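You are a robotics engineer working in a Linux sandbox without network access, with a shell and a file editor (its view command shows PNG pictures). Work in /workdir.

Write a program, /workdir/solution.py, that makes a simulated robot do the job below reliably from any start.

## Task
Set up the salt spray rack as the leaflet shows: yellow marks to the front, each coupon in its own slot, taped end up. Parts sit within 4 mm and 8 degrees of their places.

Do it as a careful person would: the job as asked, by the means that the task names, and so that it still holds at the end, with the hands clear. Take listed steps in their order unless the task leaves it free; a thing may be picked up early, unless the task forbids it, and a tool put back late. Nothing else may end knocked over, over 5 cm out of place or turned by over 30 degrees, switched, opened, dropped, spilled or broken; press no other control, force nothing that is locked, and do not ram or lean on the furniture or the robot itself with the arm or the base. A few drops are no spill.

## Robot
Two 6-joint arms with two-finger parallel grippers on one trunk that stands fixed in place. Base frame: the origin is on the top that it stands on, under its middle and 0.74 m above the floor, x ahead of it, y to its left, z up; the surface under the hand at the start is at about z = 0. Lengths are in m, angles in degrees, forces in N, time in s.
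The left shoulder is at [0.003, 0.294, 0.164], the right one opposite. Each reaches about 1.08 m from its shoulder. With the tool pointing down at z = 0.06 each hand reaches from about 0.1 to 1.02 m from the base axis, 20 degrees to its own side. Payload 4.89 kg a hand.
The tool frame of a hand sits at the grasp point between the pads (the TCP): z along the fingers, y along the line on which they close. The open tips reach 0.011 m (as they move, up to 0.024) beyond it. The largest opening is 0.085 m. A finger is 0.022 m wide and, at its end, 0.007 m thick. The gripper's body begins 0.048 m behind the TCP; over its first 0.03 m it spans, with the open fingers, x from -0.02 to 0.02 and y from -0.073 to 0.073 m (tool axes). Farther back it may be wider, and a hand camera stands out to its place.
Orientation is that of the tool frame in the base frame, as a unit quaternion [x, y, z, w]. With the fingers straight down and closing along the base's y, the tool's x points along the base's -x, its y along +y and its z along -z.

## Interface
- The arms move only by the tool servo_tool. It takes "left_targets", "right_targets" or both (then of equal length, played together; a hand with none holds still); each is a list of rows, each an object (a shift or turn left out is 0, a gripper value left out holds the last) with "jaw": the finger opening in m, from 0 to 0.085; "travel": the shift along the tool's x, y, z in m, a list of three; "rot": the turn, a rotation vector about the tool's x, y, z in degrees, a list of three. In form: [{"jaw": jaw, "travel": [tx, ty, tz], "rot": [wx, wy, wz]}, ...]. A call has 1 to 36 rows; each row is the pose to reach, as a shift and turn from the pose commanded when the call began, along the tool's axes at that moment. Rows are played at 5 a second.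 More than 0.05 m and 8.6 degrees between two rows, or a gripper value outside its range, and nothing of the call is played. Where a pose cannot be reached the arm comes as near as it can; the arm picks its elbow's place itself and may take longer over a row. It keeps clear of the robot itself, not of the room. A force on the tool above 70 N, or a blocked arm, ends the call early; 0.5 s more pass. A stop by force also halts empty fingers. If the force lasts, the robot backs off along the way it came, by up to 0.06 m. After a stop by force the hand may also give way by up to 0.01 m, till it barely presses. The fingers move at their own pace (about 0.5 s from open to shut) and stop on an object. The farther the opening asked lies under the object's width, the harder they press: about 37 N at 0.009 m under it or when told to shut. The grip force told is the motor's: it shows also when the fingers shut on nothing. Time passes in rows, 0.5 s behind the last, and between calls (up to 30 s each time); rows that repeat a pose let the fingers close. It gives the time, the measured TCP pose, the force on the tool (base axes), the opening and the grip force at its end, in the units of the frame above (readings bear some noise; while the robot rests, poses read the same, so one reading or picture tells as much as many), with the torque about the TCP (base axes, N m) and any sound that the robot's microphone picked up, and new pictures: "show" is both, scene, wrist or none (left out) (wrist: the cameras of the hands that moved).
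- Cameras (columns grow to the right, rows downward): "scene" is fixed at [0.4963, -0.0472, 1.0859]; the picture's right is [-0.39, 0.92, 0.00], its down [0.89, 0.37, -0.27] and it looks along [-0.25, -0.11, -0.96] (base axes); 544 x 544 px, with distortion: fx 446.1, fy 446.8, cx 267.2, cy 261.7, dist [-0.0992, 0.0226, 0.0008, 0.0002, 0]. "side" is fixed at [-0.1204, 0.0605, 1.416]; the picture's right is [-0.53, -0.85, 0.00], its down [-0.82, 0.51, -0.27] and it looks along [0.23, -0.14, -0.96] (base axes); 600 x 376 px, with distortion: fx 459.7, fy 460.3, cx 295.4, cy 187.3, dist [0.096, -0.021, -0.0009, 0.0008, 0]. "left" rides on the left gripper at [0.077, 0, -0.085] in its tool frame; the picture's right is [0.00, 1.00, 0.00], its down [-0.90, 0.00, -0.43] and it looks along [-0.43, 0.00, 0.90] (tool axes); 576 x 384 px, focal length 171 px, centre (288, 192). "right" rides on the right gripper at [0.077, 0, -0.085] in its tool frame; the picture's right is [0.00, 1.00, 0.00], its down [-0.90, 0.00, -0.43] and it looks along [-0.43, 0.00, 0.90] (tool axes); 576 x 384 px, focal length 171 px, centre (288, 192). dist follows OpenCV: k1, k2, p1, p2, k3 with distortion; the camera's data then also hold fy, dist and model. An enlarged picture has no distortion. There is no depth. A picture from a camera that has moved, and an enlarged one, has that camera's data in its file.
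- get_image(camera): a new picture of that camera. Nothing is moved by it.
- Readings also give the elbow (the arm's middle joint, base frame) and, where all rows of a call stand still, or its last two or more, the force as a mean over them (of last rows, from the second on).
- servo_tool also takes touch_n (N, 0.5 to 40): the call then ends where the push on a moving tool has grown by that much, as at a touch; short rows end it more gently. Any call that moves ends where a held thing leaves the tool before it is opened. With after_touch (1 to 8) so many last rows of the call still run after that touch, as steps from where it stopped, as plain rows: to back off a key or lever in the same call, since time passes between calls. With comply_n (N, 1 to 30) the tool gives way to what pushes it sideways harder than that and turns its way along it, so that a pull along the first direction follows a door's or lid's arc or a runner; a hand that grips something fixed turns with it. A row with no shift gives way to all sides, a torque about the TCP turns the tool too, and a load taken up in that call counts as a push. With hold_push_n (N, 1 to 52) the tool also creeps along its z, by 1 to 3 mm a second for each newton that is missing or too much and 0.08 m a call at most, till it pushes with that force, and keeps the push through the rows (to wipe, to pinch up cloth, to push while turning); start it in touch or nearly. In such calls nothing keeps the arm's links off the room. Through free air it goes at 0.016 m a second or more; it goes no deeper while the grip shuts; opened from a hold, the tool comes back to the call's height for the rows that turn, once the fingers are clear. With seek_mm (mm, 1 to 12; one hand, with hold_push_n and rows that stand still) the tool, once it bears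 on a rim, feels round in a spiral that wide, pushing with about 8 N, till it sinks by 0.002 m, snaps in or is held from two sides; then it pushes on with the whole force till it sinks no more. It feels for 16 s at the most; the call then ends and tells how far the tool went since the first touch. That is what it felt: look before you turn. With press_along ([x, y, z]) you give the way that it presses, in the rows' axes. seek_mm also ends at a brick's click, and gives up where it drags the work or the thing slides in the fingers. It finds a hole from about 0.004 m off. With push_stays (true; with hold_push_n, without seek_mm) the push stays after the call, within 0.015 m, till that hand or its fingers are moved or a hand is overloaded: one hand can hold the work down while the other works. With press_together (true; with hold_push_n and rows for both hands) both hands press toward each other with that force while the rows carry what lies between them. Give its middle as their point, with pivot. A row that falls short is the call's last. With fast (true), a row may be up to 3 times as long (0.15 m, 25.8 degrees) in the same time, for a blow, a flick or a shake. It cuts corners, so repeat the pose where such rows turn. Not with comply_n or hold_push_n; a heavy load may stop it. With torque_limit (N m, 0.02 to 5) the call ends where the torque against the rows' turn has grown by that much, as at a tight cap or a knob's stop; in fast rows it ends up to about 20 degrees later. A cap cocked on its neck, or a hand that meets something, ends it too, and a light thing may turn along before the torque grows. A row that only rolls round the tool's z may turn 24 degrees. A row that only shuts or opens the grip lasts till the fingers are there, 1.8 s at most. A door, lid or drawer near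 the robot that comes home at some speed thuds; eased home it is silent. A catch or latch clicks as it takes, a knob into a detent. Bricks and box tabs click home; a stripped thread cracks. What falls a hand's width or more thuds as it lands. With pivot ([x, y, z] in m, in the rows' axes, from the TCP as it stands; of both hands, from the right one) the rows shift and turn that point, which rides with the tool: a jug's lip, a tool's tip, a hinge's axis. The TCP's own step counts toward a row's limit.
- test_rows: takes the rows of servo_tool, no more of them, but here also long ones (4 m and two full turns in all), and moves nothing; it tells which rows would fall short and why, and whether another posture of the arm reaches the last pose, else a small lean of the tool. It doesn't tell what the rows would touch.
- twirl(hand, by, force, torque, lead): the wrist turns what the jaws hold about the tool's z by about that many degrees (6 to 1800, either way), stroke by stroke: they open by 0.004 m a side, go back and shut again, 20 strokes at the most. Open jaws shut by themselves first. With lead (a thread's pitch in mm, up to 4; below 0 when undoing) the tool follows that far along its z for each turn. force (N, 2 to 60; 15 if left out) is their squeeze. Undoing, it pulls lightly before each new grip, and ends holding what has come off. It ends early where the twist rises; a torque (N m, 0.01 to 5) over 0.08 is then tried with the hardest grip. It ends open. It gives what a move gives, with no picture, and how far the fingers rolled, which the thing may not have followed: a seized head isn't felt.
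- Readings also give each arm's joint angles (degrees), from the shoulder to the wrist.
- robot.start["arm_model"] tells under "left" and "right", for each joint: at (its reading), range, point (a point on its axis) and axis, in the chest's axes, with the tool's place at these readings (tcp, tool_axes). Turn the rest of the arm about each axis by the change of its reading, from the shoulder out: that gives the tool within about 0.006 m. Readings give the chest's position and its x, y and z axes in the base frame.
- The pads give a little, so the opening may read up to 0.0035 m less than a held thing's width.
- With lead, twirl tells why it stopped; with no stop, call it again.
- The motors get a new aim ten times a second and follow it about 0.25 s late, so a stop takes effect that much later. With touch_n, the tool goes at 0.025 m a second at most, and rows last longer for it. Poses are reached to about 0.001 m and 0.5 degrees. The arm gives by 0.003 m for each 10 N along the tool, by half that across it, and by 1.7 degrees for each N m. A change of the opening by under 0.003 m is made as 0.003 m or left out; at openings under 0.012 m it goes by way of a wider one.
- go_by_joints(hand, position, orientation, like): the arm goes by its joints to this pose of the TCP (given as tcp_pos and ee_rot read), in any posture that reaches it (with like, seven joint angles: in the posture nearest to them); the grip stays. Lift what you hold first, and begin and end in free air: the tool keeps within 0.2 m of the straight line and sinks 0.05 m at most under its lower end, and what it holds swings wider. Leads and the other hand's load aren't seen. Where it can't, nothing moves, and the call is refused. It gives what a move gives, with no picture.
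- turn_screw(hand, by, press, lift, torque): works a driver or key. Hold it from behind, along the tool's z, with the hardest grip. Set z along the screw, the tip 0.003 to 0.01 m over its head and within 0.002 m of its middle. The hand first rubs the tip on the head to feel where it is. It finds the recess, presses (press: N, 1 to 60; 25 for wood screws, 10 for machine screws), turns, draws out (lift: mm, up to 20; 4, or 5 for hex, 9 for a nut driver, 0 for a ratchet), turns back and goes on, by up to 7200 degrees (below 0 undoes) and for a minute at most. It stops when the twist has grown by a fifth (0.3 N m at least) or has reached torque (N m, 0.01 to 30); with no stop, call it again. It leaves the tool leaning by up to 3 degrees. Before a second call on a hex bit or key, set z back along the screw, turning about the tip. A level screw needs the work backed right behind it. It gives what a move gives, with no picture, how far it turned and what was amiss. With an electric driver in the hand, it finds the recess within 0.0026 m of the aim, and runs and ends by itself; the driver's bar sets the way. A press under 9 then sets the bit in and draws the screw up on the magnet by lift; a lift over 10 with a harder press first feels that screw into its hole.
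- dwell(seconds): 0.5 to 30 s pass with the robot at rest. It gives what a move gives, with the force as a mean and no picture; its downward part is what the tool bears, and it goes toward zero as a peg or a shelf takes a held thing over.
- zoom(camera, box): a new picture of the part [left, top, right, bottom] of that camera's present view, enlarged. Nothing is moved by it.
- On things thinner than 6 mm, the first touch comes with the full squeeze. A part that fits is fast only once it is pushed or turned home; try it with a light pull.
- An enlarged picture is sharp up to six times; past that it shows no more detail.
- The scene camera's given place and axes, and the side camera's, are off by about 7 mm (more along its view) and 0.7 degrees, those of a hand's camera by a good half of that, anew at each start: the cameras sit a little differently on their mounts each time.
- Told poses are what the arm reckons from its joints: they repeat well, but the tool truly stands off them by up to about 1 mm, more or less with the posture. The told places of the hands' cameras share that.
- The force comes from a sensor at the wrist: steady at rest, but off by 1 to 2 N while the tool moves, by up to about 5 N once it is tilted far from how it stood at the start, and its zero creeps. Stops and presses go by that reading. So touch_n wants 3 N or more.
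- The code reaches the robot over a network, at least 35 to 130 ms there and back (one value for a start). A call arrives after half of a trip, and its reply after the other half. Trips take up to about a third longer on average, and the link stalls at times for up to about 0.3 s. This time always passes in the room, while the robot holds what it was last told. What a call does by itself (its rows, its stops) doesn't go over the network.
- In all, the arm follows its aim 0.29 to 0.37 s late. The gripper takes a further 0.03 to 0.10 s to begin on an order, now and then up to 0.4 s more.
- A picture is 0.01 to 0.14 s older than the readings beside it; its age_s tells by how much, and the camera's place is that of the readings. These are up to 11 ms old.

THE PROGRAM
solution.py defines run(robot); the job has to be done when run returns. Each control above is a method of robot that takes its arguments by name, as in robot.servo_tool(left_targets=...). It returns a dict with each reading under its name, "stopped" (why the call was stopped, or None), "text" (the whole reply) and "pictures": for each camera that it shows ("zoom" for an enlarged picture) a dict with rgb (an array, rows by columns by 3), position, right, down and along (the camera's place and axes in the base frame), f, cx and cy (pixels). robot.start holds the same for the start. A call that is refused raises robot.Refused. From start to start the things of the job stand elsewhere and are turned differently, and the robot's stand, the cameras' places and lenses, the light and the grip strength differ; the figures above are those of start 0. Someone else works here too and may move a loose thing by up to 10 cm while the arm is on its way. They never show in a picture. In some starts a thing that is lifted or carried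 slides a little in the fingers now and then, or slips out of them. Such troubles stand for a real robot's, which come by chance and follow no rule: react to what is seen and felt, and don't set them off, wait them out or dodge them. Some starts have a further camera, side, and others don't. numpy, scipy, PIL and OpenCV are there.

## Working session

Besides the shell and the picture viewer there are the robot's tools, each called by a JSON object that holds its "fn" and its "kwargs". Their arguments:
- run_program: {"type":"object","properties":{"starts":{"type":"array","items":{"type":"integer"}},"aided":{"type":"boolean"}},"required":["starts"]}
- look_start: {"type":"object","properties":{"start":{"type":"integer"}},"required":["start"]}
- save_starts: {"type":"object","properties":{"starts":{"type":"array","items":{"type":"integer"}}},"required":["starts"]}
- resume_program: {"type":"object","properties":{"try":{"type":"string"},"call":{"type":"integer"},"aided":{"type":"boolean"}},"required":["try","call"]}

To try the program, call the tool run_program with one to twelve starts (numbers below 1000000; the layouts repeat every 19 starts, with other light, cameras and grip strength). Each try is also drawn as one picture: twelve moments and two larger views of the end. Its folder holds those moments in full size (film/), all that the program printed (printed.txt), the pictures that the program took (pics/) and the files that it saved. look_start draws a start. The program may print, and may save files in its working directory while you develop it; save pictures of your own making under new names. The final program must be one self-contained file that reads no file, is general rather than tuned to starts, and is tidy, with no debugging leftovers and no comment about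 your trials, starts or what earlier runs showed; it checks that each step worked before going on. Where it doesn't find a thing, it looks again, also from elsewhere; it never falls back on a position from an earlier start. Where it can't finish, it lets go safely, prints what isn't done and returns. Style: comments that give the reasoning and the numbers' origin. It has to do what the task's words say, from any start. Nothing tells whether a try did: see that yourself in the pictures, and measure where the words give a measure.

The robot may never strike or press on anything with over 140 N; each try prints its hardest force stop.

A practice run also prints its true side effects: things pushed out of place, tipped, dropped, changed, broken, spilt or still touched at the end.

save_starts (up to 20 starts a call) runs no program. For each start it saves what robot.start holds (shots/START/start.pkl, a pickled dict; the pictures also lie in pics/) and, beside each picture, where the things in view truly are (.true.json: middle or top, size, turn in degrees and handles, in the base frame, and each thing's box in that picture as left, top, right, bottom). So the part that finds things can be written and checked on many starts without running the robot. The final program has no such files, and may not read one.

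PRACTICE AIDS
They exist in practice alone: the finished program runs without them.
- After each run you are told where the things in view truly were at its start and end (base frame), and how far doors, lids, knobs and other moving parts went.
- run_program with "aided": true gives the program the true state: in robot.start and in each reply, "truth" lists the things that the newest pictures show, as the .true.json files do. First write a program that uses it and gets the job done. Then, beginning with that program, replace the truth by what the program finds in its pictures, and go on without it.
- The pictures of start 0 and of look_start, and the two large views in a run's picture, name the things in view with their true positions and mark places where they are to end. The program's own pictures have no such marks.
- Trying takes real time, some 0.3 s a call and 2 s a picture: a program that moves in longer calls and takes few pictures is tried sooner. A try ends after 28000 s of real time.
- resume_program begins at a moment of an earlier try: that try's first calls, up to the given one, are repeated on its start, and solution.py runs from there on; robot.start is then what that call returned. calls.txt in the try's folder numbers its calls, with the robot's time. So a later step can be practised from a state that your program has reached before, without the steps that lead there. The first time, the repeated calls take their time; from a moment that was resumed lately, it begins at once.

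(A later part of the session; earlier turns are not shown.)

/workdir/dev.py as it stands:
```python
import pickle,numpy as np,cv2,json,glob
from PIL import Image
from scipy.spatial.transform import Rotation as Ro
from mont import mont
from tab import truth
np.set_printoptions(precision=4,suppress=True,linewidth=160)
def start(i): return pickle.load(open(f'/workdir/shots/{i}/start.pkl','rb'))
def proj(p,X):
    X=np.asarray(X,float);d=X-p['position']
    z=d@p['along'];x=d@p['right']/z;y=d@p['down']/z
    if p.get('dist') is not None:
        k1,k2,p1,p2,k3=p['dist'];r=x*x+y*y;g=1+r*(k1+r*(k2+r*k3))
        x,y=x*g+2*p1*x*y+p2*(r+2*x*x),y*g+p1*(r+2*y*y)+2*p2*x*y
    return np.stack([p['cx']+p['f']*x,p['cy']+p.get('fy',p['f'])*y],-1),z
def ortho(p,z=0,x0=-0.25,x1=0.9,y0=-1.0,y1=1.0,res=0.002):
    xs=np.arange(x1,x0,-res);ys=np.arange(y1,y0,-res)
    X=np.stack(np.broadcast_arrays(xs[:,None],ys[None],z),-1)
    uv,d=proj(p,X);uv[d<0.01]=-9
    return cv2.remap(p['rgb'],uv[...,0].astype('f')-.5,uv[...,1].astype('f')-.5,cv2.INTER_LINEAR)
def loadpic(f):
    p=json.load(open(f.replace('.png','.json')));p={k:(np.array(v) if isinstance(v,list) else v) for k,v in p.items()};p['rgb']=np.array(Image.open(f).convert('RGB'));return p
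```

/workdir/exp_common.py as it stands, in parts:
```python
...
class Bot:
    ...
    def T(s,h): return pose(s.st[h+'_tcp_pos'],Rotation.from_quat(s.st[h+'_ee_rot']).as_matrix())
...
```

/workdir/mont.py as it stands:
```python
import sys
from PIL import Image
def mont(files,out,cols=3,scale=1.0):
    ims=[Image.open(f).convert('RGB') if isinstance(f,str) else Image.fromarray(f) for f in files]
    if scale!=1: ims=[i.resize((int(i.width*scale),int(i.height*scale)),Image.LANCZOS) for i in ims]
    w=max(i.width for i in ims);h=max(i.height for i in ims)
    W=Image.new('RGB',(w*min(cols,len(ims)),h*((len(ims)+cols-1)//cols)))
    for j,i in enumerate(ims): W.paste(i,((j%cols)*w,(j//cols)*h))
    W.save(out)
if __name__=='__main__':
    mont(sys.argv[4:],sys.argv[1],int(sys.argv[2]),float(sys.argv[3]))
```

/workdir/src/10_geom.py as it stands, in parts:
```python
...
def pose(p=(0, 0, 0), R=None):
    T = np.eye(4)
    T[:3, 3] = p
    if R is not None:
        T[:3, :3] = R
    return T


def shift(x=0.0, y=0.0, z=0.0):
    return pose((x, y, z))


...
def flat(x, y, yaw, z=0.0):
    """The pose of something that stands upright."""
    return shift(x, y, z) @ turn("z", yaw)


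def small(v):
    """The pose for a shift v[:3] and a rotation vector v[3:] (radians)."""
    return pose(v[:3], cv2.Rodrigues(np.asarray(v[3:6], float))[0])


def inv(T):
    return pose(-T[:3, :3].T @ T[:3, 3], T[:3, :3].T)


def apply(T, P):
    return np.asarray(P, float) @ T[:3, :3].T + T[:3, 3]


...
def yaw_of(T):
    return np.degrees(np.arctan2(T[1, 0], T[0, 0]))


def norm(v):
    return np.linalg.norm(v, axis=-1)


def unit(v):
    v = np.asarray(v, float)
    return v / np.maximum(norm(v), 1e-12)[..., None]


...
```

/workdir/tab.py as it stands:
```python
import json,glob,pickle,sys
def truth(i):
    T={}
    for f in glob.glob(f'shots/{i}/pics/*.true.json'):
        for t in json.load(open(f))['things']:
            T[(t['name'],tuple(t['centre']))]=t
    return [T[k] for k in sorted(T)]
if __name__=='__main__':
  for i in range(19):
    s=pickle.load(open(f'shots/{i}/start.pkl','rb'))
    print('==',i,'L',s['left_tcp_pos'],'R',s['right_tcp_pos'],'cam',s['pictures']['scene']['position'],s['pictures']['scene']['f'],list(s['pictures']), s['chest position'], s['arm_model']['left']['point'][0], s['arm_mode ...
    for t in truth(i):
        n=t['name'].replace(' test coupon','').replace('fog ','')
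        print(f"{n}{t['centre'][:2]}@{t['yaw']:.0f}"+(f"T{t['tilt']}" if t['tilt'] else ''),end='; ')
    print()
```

View /workdir/v/a.png

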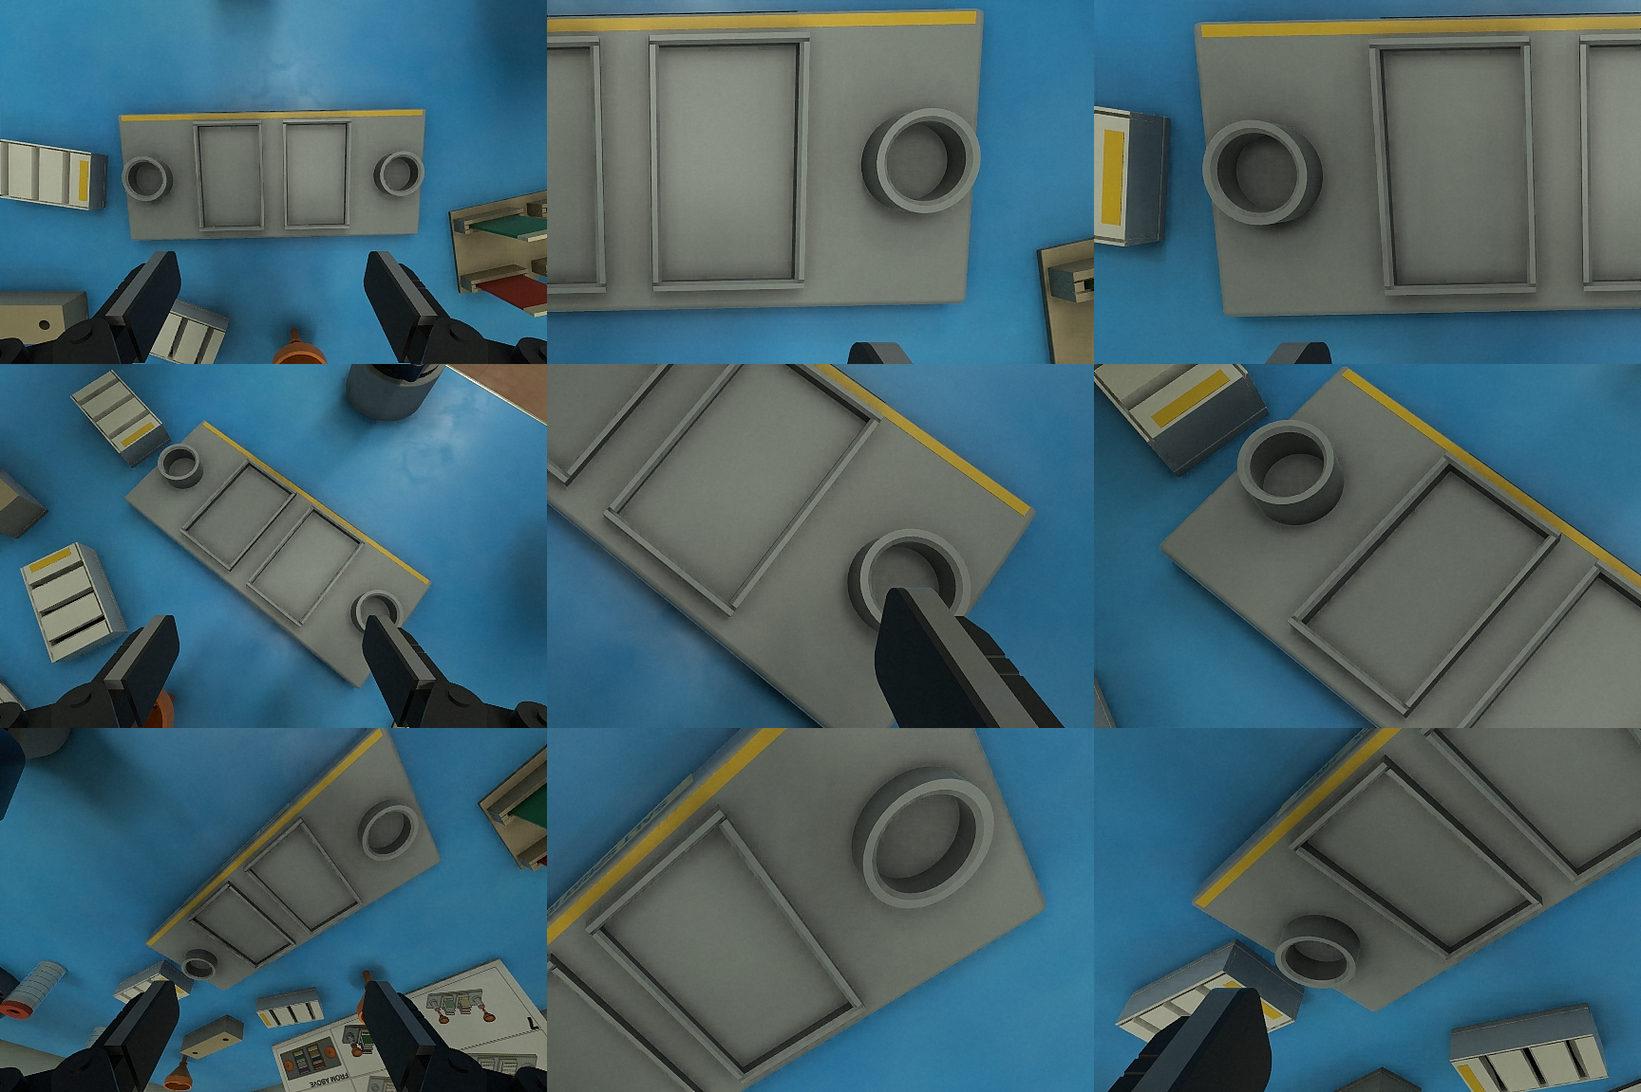

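View /workdir/v/b.png

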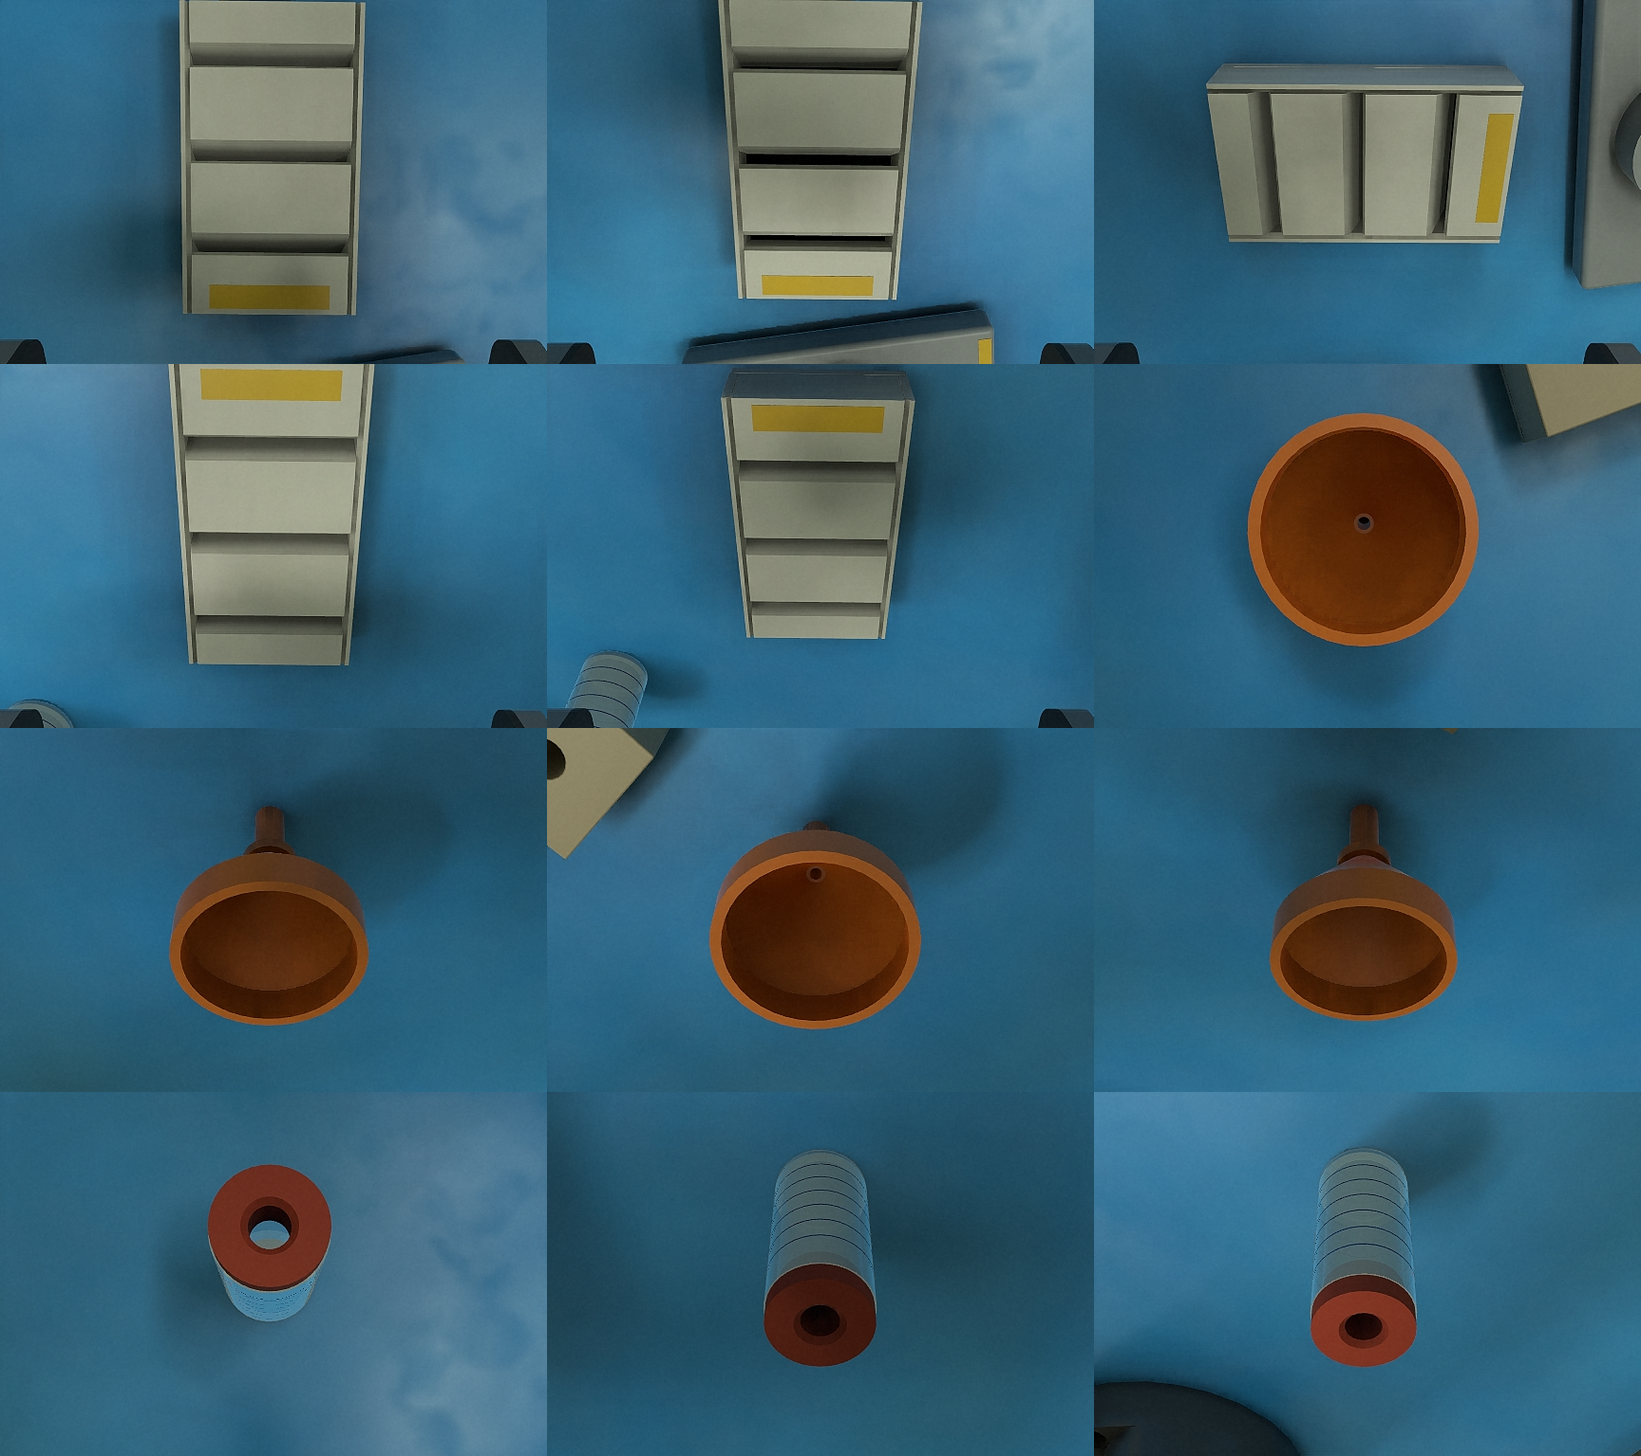

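View /workdir/v/c.png

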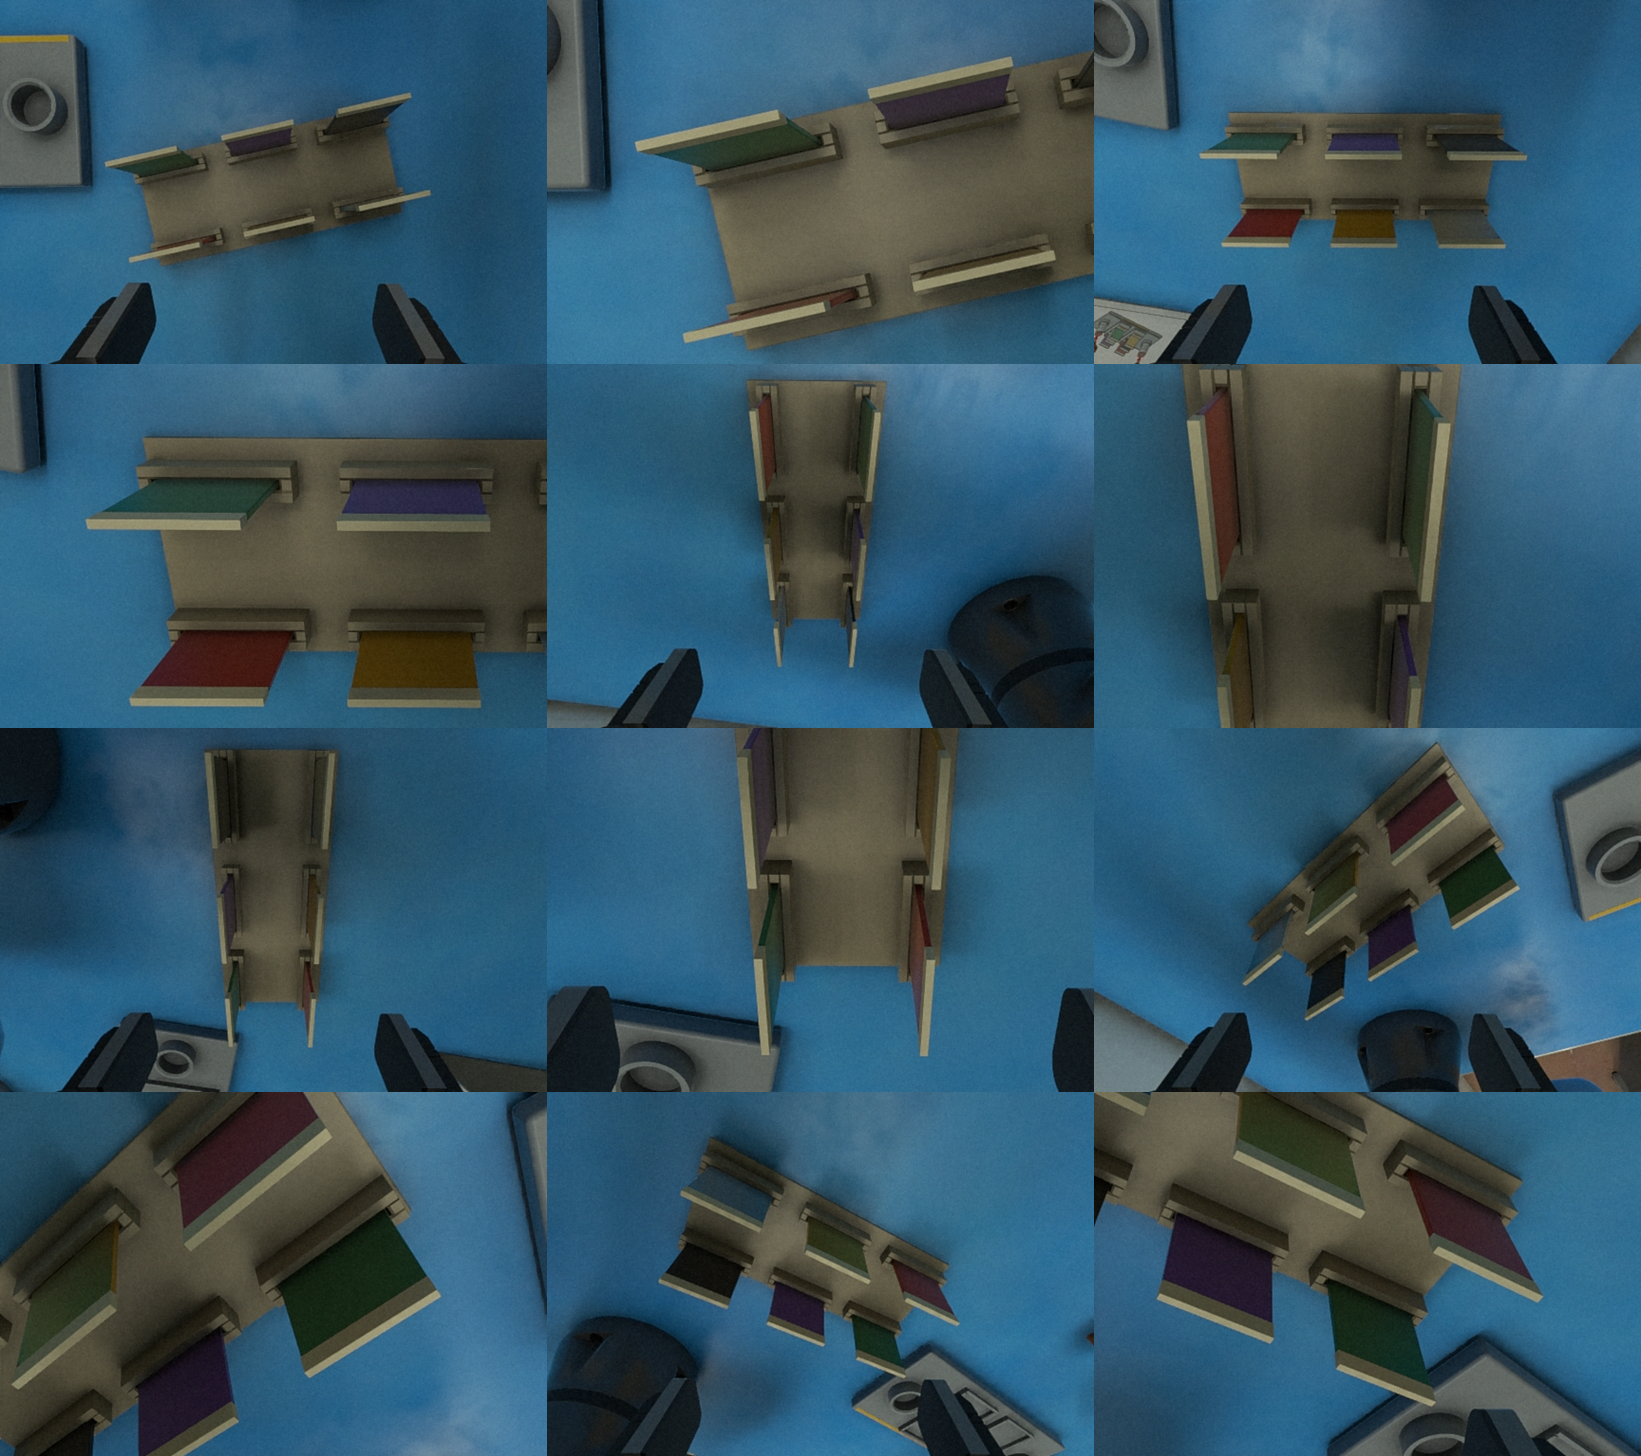

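View /workdir/v/d.png

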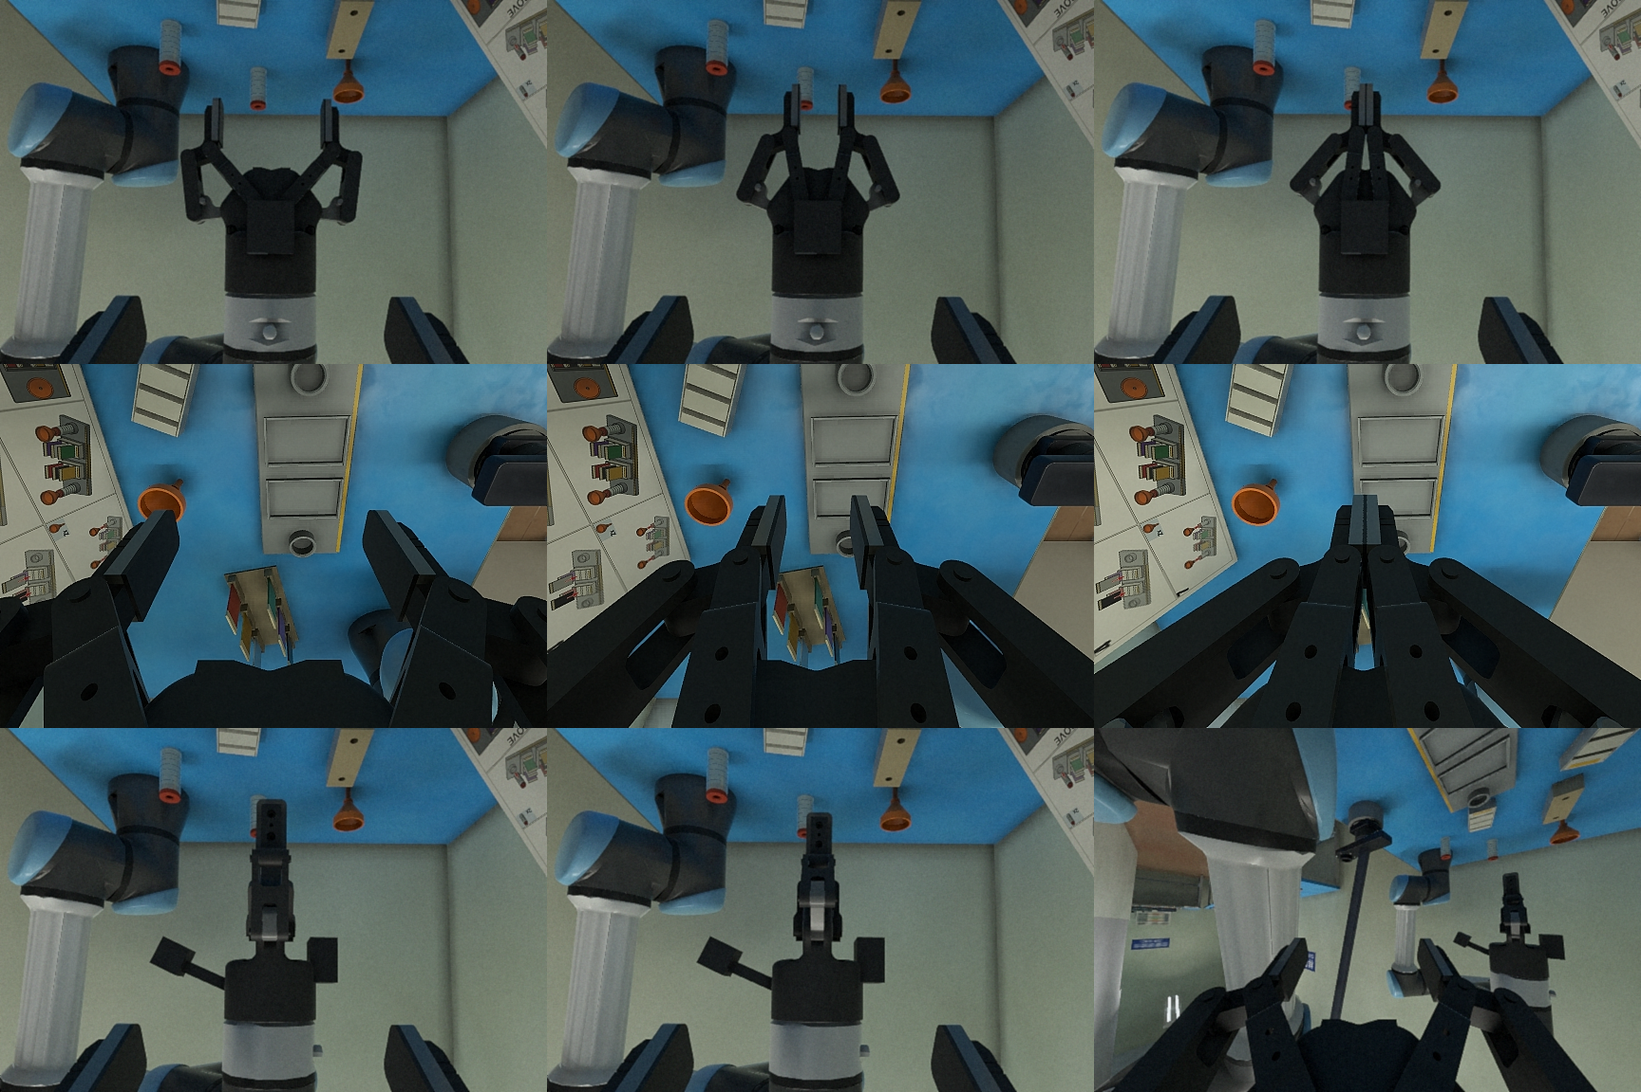

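```bash
cd /workdir; cat >> dev.py <<'E'
def plane(p,T,x0,x1,y0,y1,res,grid=0.01):
    xs=np.arange(x0,x1,res);ys=np.arange(y1,y0,-res)
    X=np.stack(np.broadcast_arrays(xs[None],ys[:,None],0.),-1)@T[:3,:3].T+T[:3,3]
    uv,d=proj(p,X);uv[d<0.01]=-9
    im=cv2.remap(p['rgb'],uv[...,0].astype('f')-.5,uv[...,1].astype('f')-.5,cv2.INTER_CUBIC)
    im=np.clip(im*1.5,0,255).astype('u1')
    if grid:
      for x in np.arange(np.ceil(x0/grid),x1/grid)*grid:
        c=int(round((x-x0)/res));im[:8,c:c+1]=(255,255,0);im[::6,c:c+1]=(255,255,0);cv2.putText(im,f'{x*1000:.0f}',(c+2,18),0,.33,(255,255,255))
      for y in np.arange(np.ceil(y0/grid),y1/grid)*grid:
        c=int(round((y1-y)/res));im[c:c+1,:8]=(255,255,0);im[c:c+1,::6]=(255,255,0);cv2.putText(im,f'{y*1000:.0f}',(2,c-2),0,.33,(255,255,255))
    return im
E
python3 - <<'E'
from dev import *
exec(open('src/10_geom.py').read())
L=pickle.load(open('runs/003_start12/e1.pkl','rb'))
g=lambda t:[l for l in L if l['tag'].startswith(t)]
B=flat(.254,.025,-89)
a=plane(g('base')[0]['pic'],B@shift(z=.014),-.165,.165,-.075,.075,.0002)
b=plane(g('base')[1]['pic'],B@shift(z=.02),-.165,.0,-.075,.075,.0002)
c=plane(g('comb')[1]['pic'],flat(.253,-.208,172,.026),-.04,.04,-.06,.06,.00016)
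c2=plane(g('comb')[2]['pic'],flat(.253,-.208,172,.026),-.04,.04,-.06,.06,.00016)
W=np.zeros((1500,1826,3),'u1');W[:a.shape[0],:a.shape[1]]=a;W[750:750+b.shape[0],:b.shape[1]]=b;W[750:,826:826+c.shape[1]]=c[:750];W[750:,1326:1826]=c2[:750,:500]
Image.fromarray(W).save('v/a.png')
E
```

```text
(no output)
```

View /workdir/v/a.png

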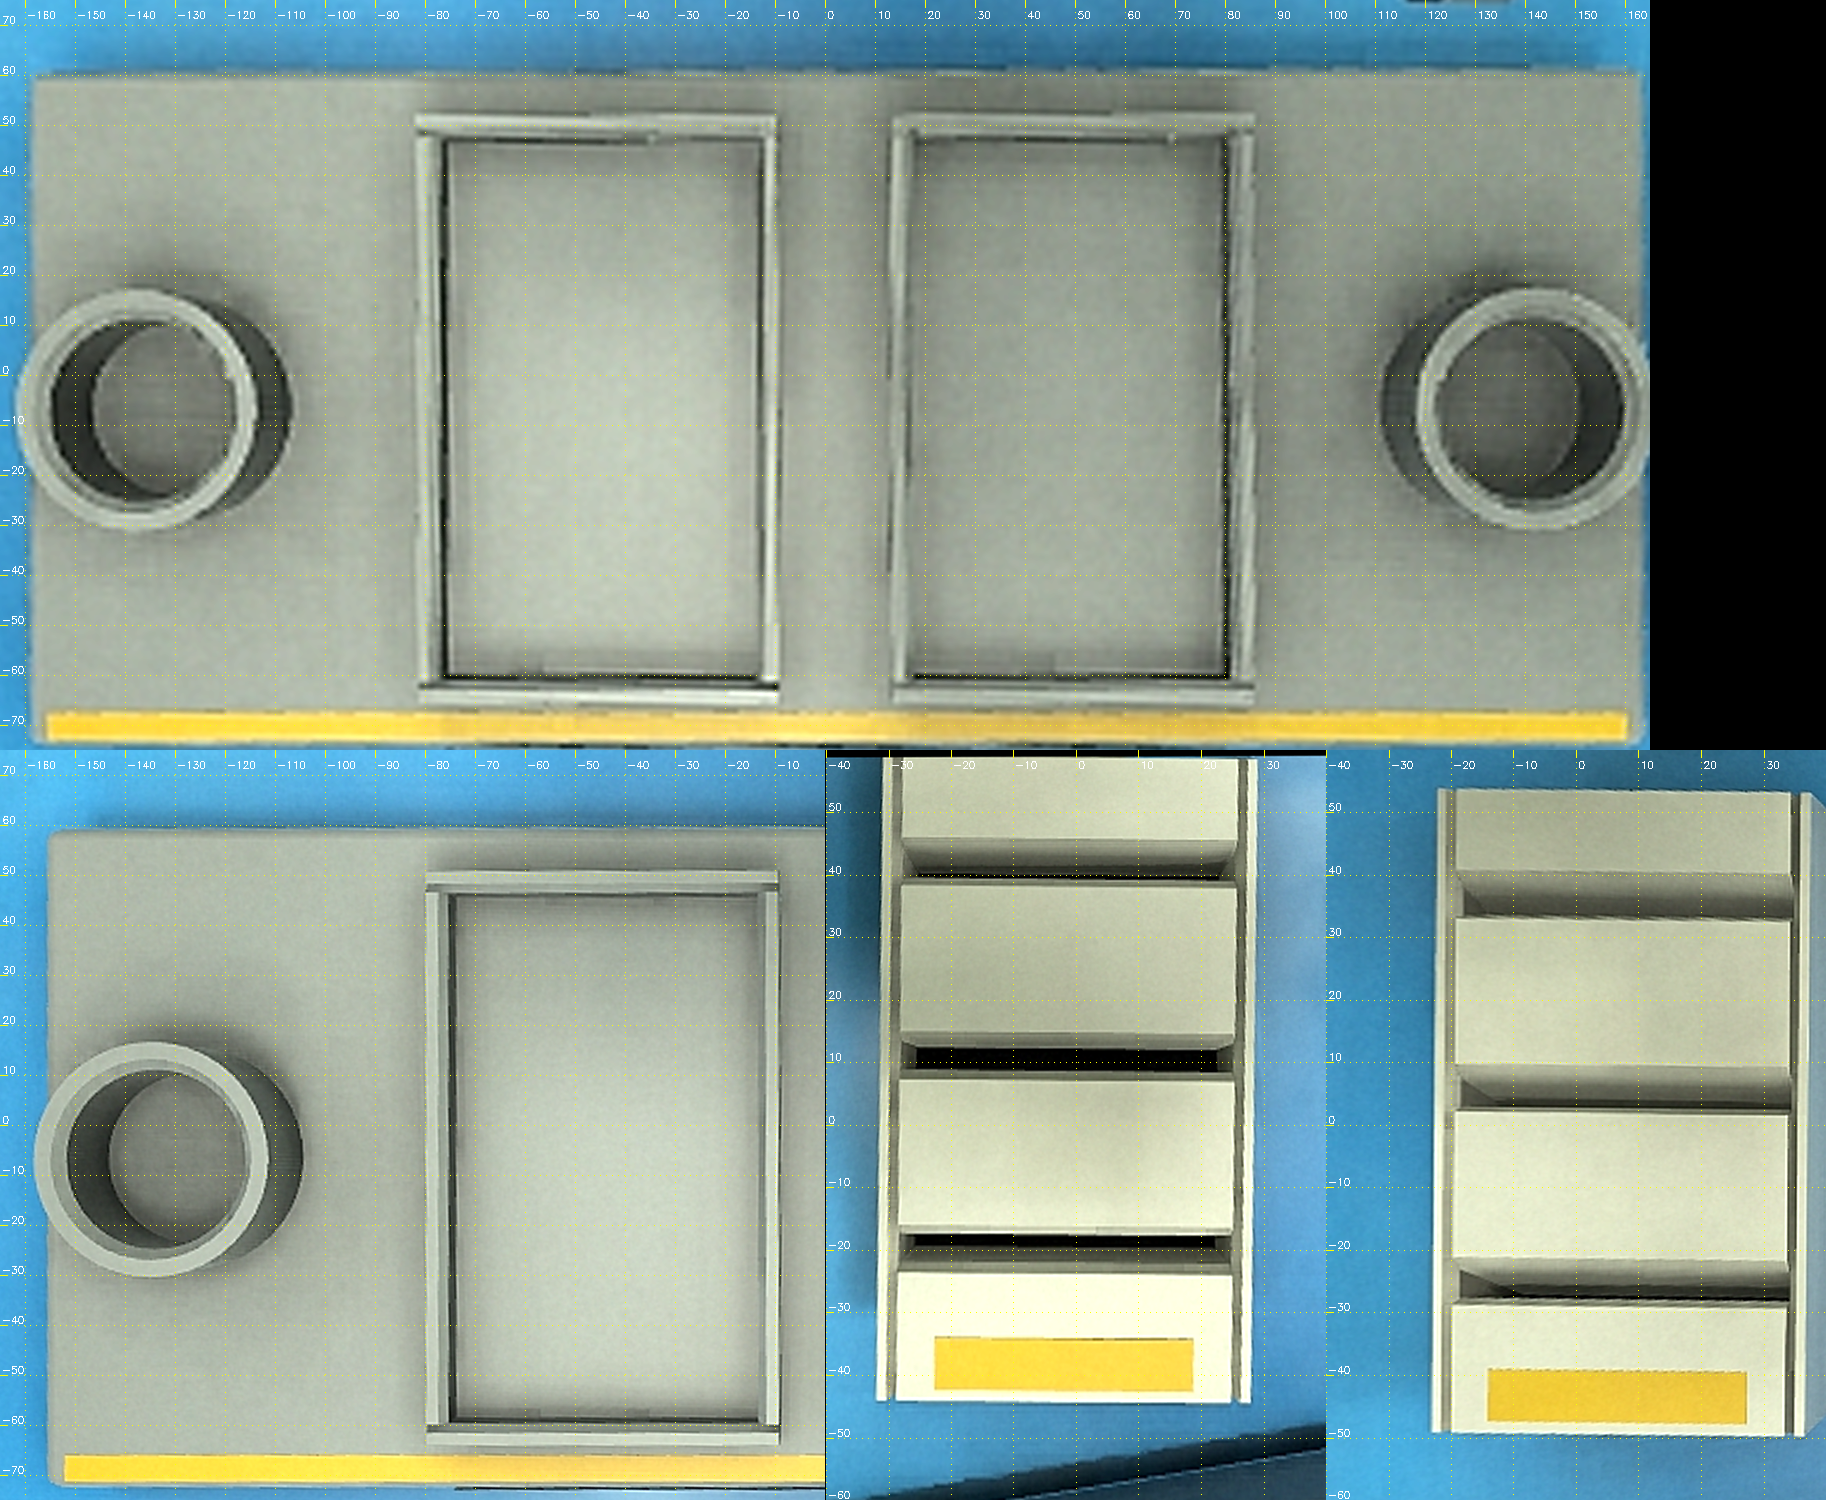

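```bash
cd /workdir; cat > fitdims.py <<'E'
from dev import *
import sys
exec(open('src/10_geom.py').read())
CAM=pose((0.077,0,-0.085),np.array([[0,1,0],[-0.9026,0,-0.4305],[-0.4305,0,0.9026]]).T)
RED=(1,0,0);BLU=(0,0,1)
def seg(a,b,out,ch,n):
    t=(np.arange(n)+.5)/n*.9+.05;a,b=np.array(a,float),np.array(b,float)
    return [(a+s*(b-a),unit(b-a),np.array(out,float),ch) for s in t]
def rect(cx,cy,hx,hy,z,sg,ch,nx,ny):
    return seg((cx-hx,cy-hy,z),(cx+hx,cy-hy,z),(0,-sg,0),ch,nx)+seg((cx-hx,cy+hy,z),(cx+hx,cy+hy,z),(0,sg,0),ch,nx)+seg((cx-hx,cy-hy,z),(cx-hx,cy+hy,z),(-sg,0,0),ch,ny)+seg((cx+hx,cy-hy,z),(cx+hx,cy+hy,z),(sg,0,0),ch,ny)
def circ(cx,cy,r,z,sg,ch,n):
    return [(np.array([cx+r*np.cos(a),cy+r*np.sin(a),z]),np.array([-np.sin(a),np.cos(a),0]),sg*np.array([np.cos(a),np.sin(a),0]),ch) for a in np.arange(n)*2*np.pi/n]
def pack(E): return [np.array([e[i] for e in E],float) for i in range(4)]
def cam(l,E,mode):
    p=l['pic']
    C=pose(p['position'],np.column_stack([p['right'],p['down'],p['along']])) if mode=='cam' else l['T']@CAM
    return C@small(E)
def pr(l,C,X):
    d=apply(inv(C),X);p=l['pic'];return d[:,:2]/d[:,2:]*p['f']+[p['cx']-.5,p['cy']-.5]
def measure(l,C,T,M,rng):
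    P,D,O,ch=M;X=apply(T,P);uv=pr(l,C,X);t=unit(pr(l,C,apply(T,P+1e-4*D))-uv);n=t[:,::-1]*[1,-1]
    n*=np.sign(np.sum(n*(pr(l,C,apply(T,P+1e-4*O))-uv),1))[:,None]
    dist=norm(X-C[:3,3]).mean();R=max(2,rng*l['pic']['f']/dist)
    s=np.arange(-np.ceil(R)-1,np.ceil(R)+1.01,.5);im=cv2.GaussianBlur(l['pic']['rgb'].astype('f'),(0,0),.7)
    pro=0
    for k in(-2,0,2):
        G=(uv[:,None]+s[None,:,None]*n[:,None]+k*t[:,None]).astype('f');pro=pro+np.sum(cv2.remap(im,G[...,0],G[...,1],cv2.INTER_LINEAR)*ch[:,None],-1)/3
    g=pro[:,:-2]-pro[:,2:];s=s[1:-1];pk=(g[:,1:-1]>=g[:,:-2])&(g[:,1:-1]>g[:,2:])
    sc=np.where(pk,np.sqrt(np.maximum(g[:,1:-1],0))*np.exp(-.5*(s[1:-1]/R*1.3)**2),0);j=sc.argmax(1)+1;i=np.arange(len(j))
    a,b,c=g[i,j-1],g[i,j],g[i,j+1];o=s[j]+.25*(a-c)/np.minimum(a-2*b+c,-1e-6)
    ok=(b>2.5)&(sc.max(1)>0)&(uv>8).all(1)&(uv<[568,376]).all(1)
    return uv+o[:,None]*n,n,ok
def solve(L,model,d0,T0,E0,mode,freeE,free,sched,show=None,hideout=None):
    d=dict(d0);E=np.array(E0,float);T=T0.copy()
    for it,rng in enumerate(sched):
        M=pack(model(d));obs=[measure(l,cam(l,E,mode),T,M,rng) for l in L]
        fr=free if rng<0.003 else []
        def un(x):
            dd=dict(d);dd.update({k:d[k]+v for k,v in zip(fr,x[9:])})
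            return T@flat(x[0],x[1],np.degrees(x[2])),E+x[3:9]*freeE,dd
        def res(x):
            Tt,Ee,dd=un(x);X=apply(Tt,pack(model(dd))[0])
            return np.concatenate([np.sum((pr(l,cam(l,Ee,mode),X)-q)*n,1)[ok]*200/l['pic']['f'] for l,(q,n,ok) in zip(L,obs)]+[x*5])
        r=least_squares(res,np.zeros(9+len(fr)),loss='cauchy',f_scale=max(rng*150,.15),x_scale=1e-3,max_nfev=15);T,E,d=un(r.x)
    print(mode,'med',np.median(np.abs(r.fun)).round(3),'T',T[:2,3],round(yaw_of(T),2),'E',E[:3]*1e3,np.degrees(E[3:]));print({k:round(float(v)*1e3,2) for k,v in d.items()})
    per=[]
    for l,(q,n,ok) in zip(L,obs):
        C=cam(l,E,mode);P=pack(model(d))[0]
        if ok.sum()<20: continue
        rr=least_squares(lambda x:np.sum((pr(l,C,apply(shift(x[0],x[1])@T,P))-q)*n,1)[ok],[0,0],loss='cauchy',f_scale=.5,x_scale=1e-3);per.append(rr.x*1e3)
    print('per view offsets',np.round(per,2).tolist(),np.std(per,0))
    if show:
        ims=[]
        for l in L:
            im=cv2.resize(np.clip(l['pic']['rgb']*1.3,0,255).astype('u1'),None,fx=1.4,fy=1.4,interpolation=cv2.INTER_CUBIC)
            for u in (pr(l,cam(l,E,mode),apply(T,pack(model(d))[0]))+.5)*1.4-.5: cv2.circle(im,tuple((u*16).astype(int)),12,(255,0,255),-1,cv2.LINE_AA,4)
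            ims.append(im)
        mont([ims[i] for i in show],'v/a.png',2)
    return T,E,d
def base(d):
    E=rect(0,d['sy'],d['shx'],d['shy'],d['z'],-1,BLU,40,2)
    for s in(-1,1):
        E+=circ(s*d['cx'],d['cy'],d['ro'],d['cz'],1,RED,30)+circ(s*d['cx'],d['cy'],d['ri'],d['cz']-d['cc'],-1,RED,30)
        E+=rect(s*d['px'],d['py'],d['pox'],d['poy'],d['pz'],1,RED,10,14)+rect(s*d['px'],d['py'],d['pix'],d['piy'],d['pz'],-1,RED,10,14)
    return E
L=pickle.load(open('runs/003_start12/e1.pkl','rb'))
g=lambda t:[l for l in L if l['tag'].startswith(t)]
if __name__=='__main__':
    d=dict(sy=-.0615,shx=.152,shy=.0025,z=.014,cx=.128,cy=0,ro=.022,ri=.017,cz=.034,cc=.002,px=.046,py=0,pox=.035,poy=.056,pix=.032,piy=.053,pz=.02)
    for mode in('tool','cam'):
        T,E,dd=solve(g('base'),base,d,flat(.254,.025,-89),np.zeros(6),mode,1,[k for k in d if k not in('cy','z')],[.012,.012,.008,.005,.004,.002,.002,.0015,.001],show=[1,2,7,10,16,19])
E
python3 fitdims.py
```

```text
tool med 0.133 T [0.2545 0.0254] -88.62 E [  0.3447  12.8536 -36.6318] [-0.0309  0.3503 -0.2094]
{'sy': -72.06, 'shx': 180.31, 'shy': 4.11, 'z': 14.0, 'cx': 147.78, 'cy': 0.0, 'ro': 25.35, 'ri': 19.52, 'cz': 37.58, 'cc': 2.35, 'px': 52.03, 'py': 0.01, 'pox': 39.53, 'poy': 64.36, 'pix': 36.76, 'piy': 59.61, 'pz': 26.84}
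per view offsets [[-0.2, -0.06], [-0.23, -0.05], [-0.22, -0.07], [-0.44, 0.02], [-0.09, 0.06], [-0.08, 0.03], [0.22, 0.04], [0.03, -0.01], [0.25, -0.04], [0.04, 0.05], [0.11, 0.05], [-0.3, -0.05], [0.25, 0.08], [0.19, -0.02], [0.0, -0.17], [0.12, 0.12], [-0.05, 0.08], [0.1, 0.02], [0.37, -0.94], [0.22, -0.82], [0.32, -0.57]] [0.2132 0.2873]
cam med 0.119 T [0.2545 0.0248] -88.93 E [0.7317 4.8605 8.6651] [-0.1266  0.2374  0.0383]
{'sy': -60.81, 'shx': 152.89, 'shy': 3.17, 'z': 14.0, 'cx': 125.43, 'cy': 0.0, 'ro': 21.53, 'ri': 16.57, 'cz': 34.16, 'cc': 1.98, 'px': 44.15, 'py': -0.02, 'pox': 33.57, 'poy': 54.67, 'pix': 31.2, 'piy': 50.5, 'pz': 24.91}
per view offsets [[-0.06, 0.08], [-0.02, 0.18], [-0.02, 0.11], [-0.24, -0.15], [-0.05, -0.05], [0.01, -0.1], [0.13, -0.17], [-0.06, -0.16], [0.01, -0.13], [0.03, 0.05], [0.15, 0.07], [0.08, 0.1], [0.15, -0.03], [-0.01, -0.08], [0.0, -0.12], [-0.17, 0.14], [-0.18, 0.09], [-0.16, 0.05], [-0.16, -0.07], [0.14, -0.02], [0.07, -0.1]] [0.1142 0.1067]
```

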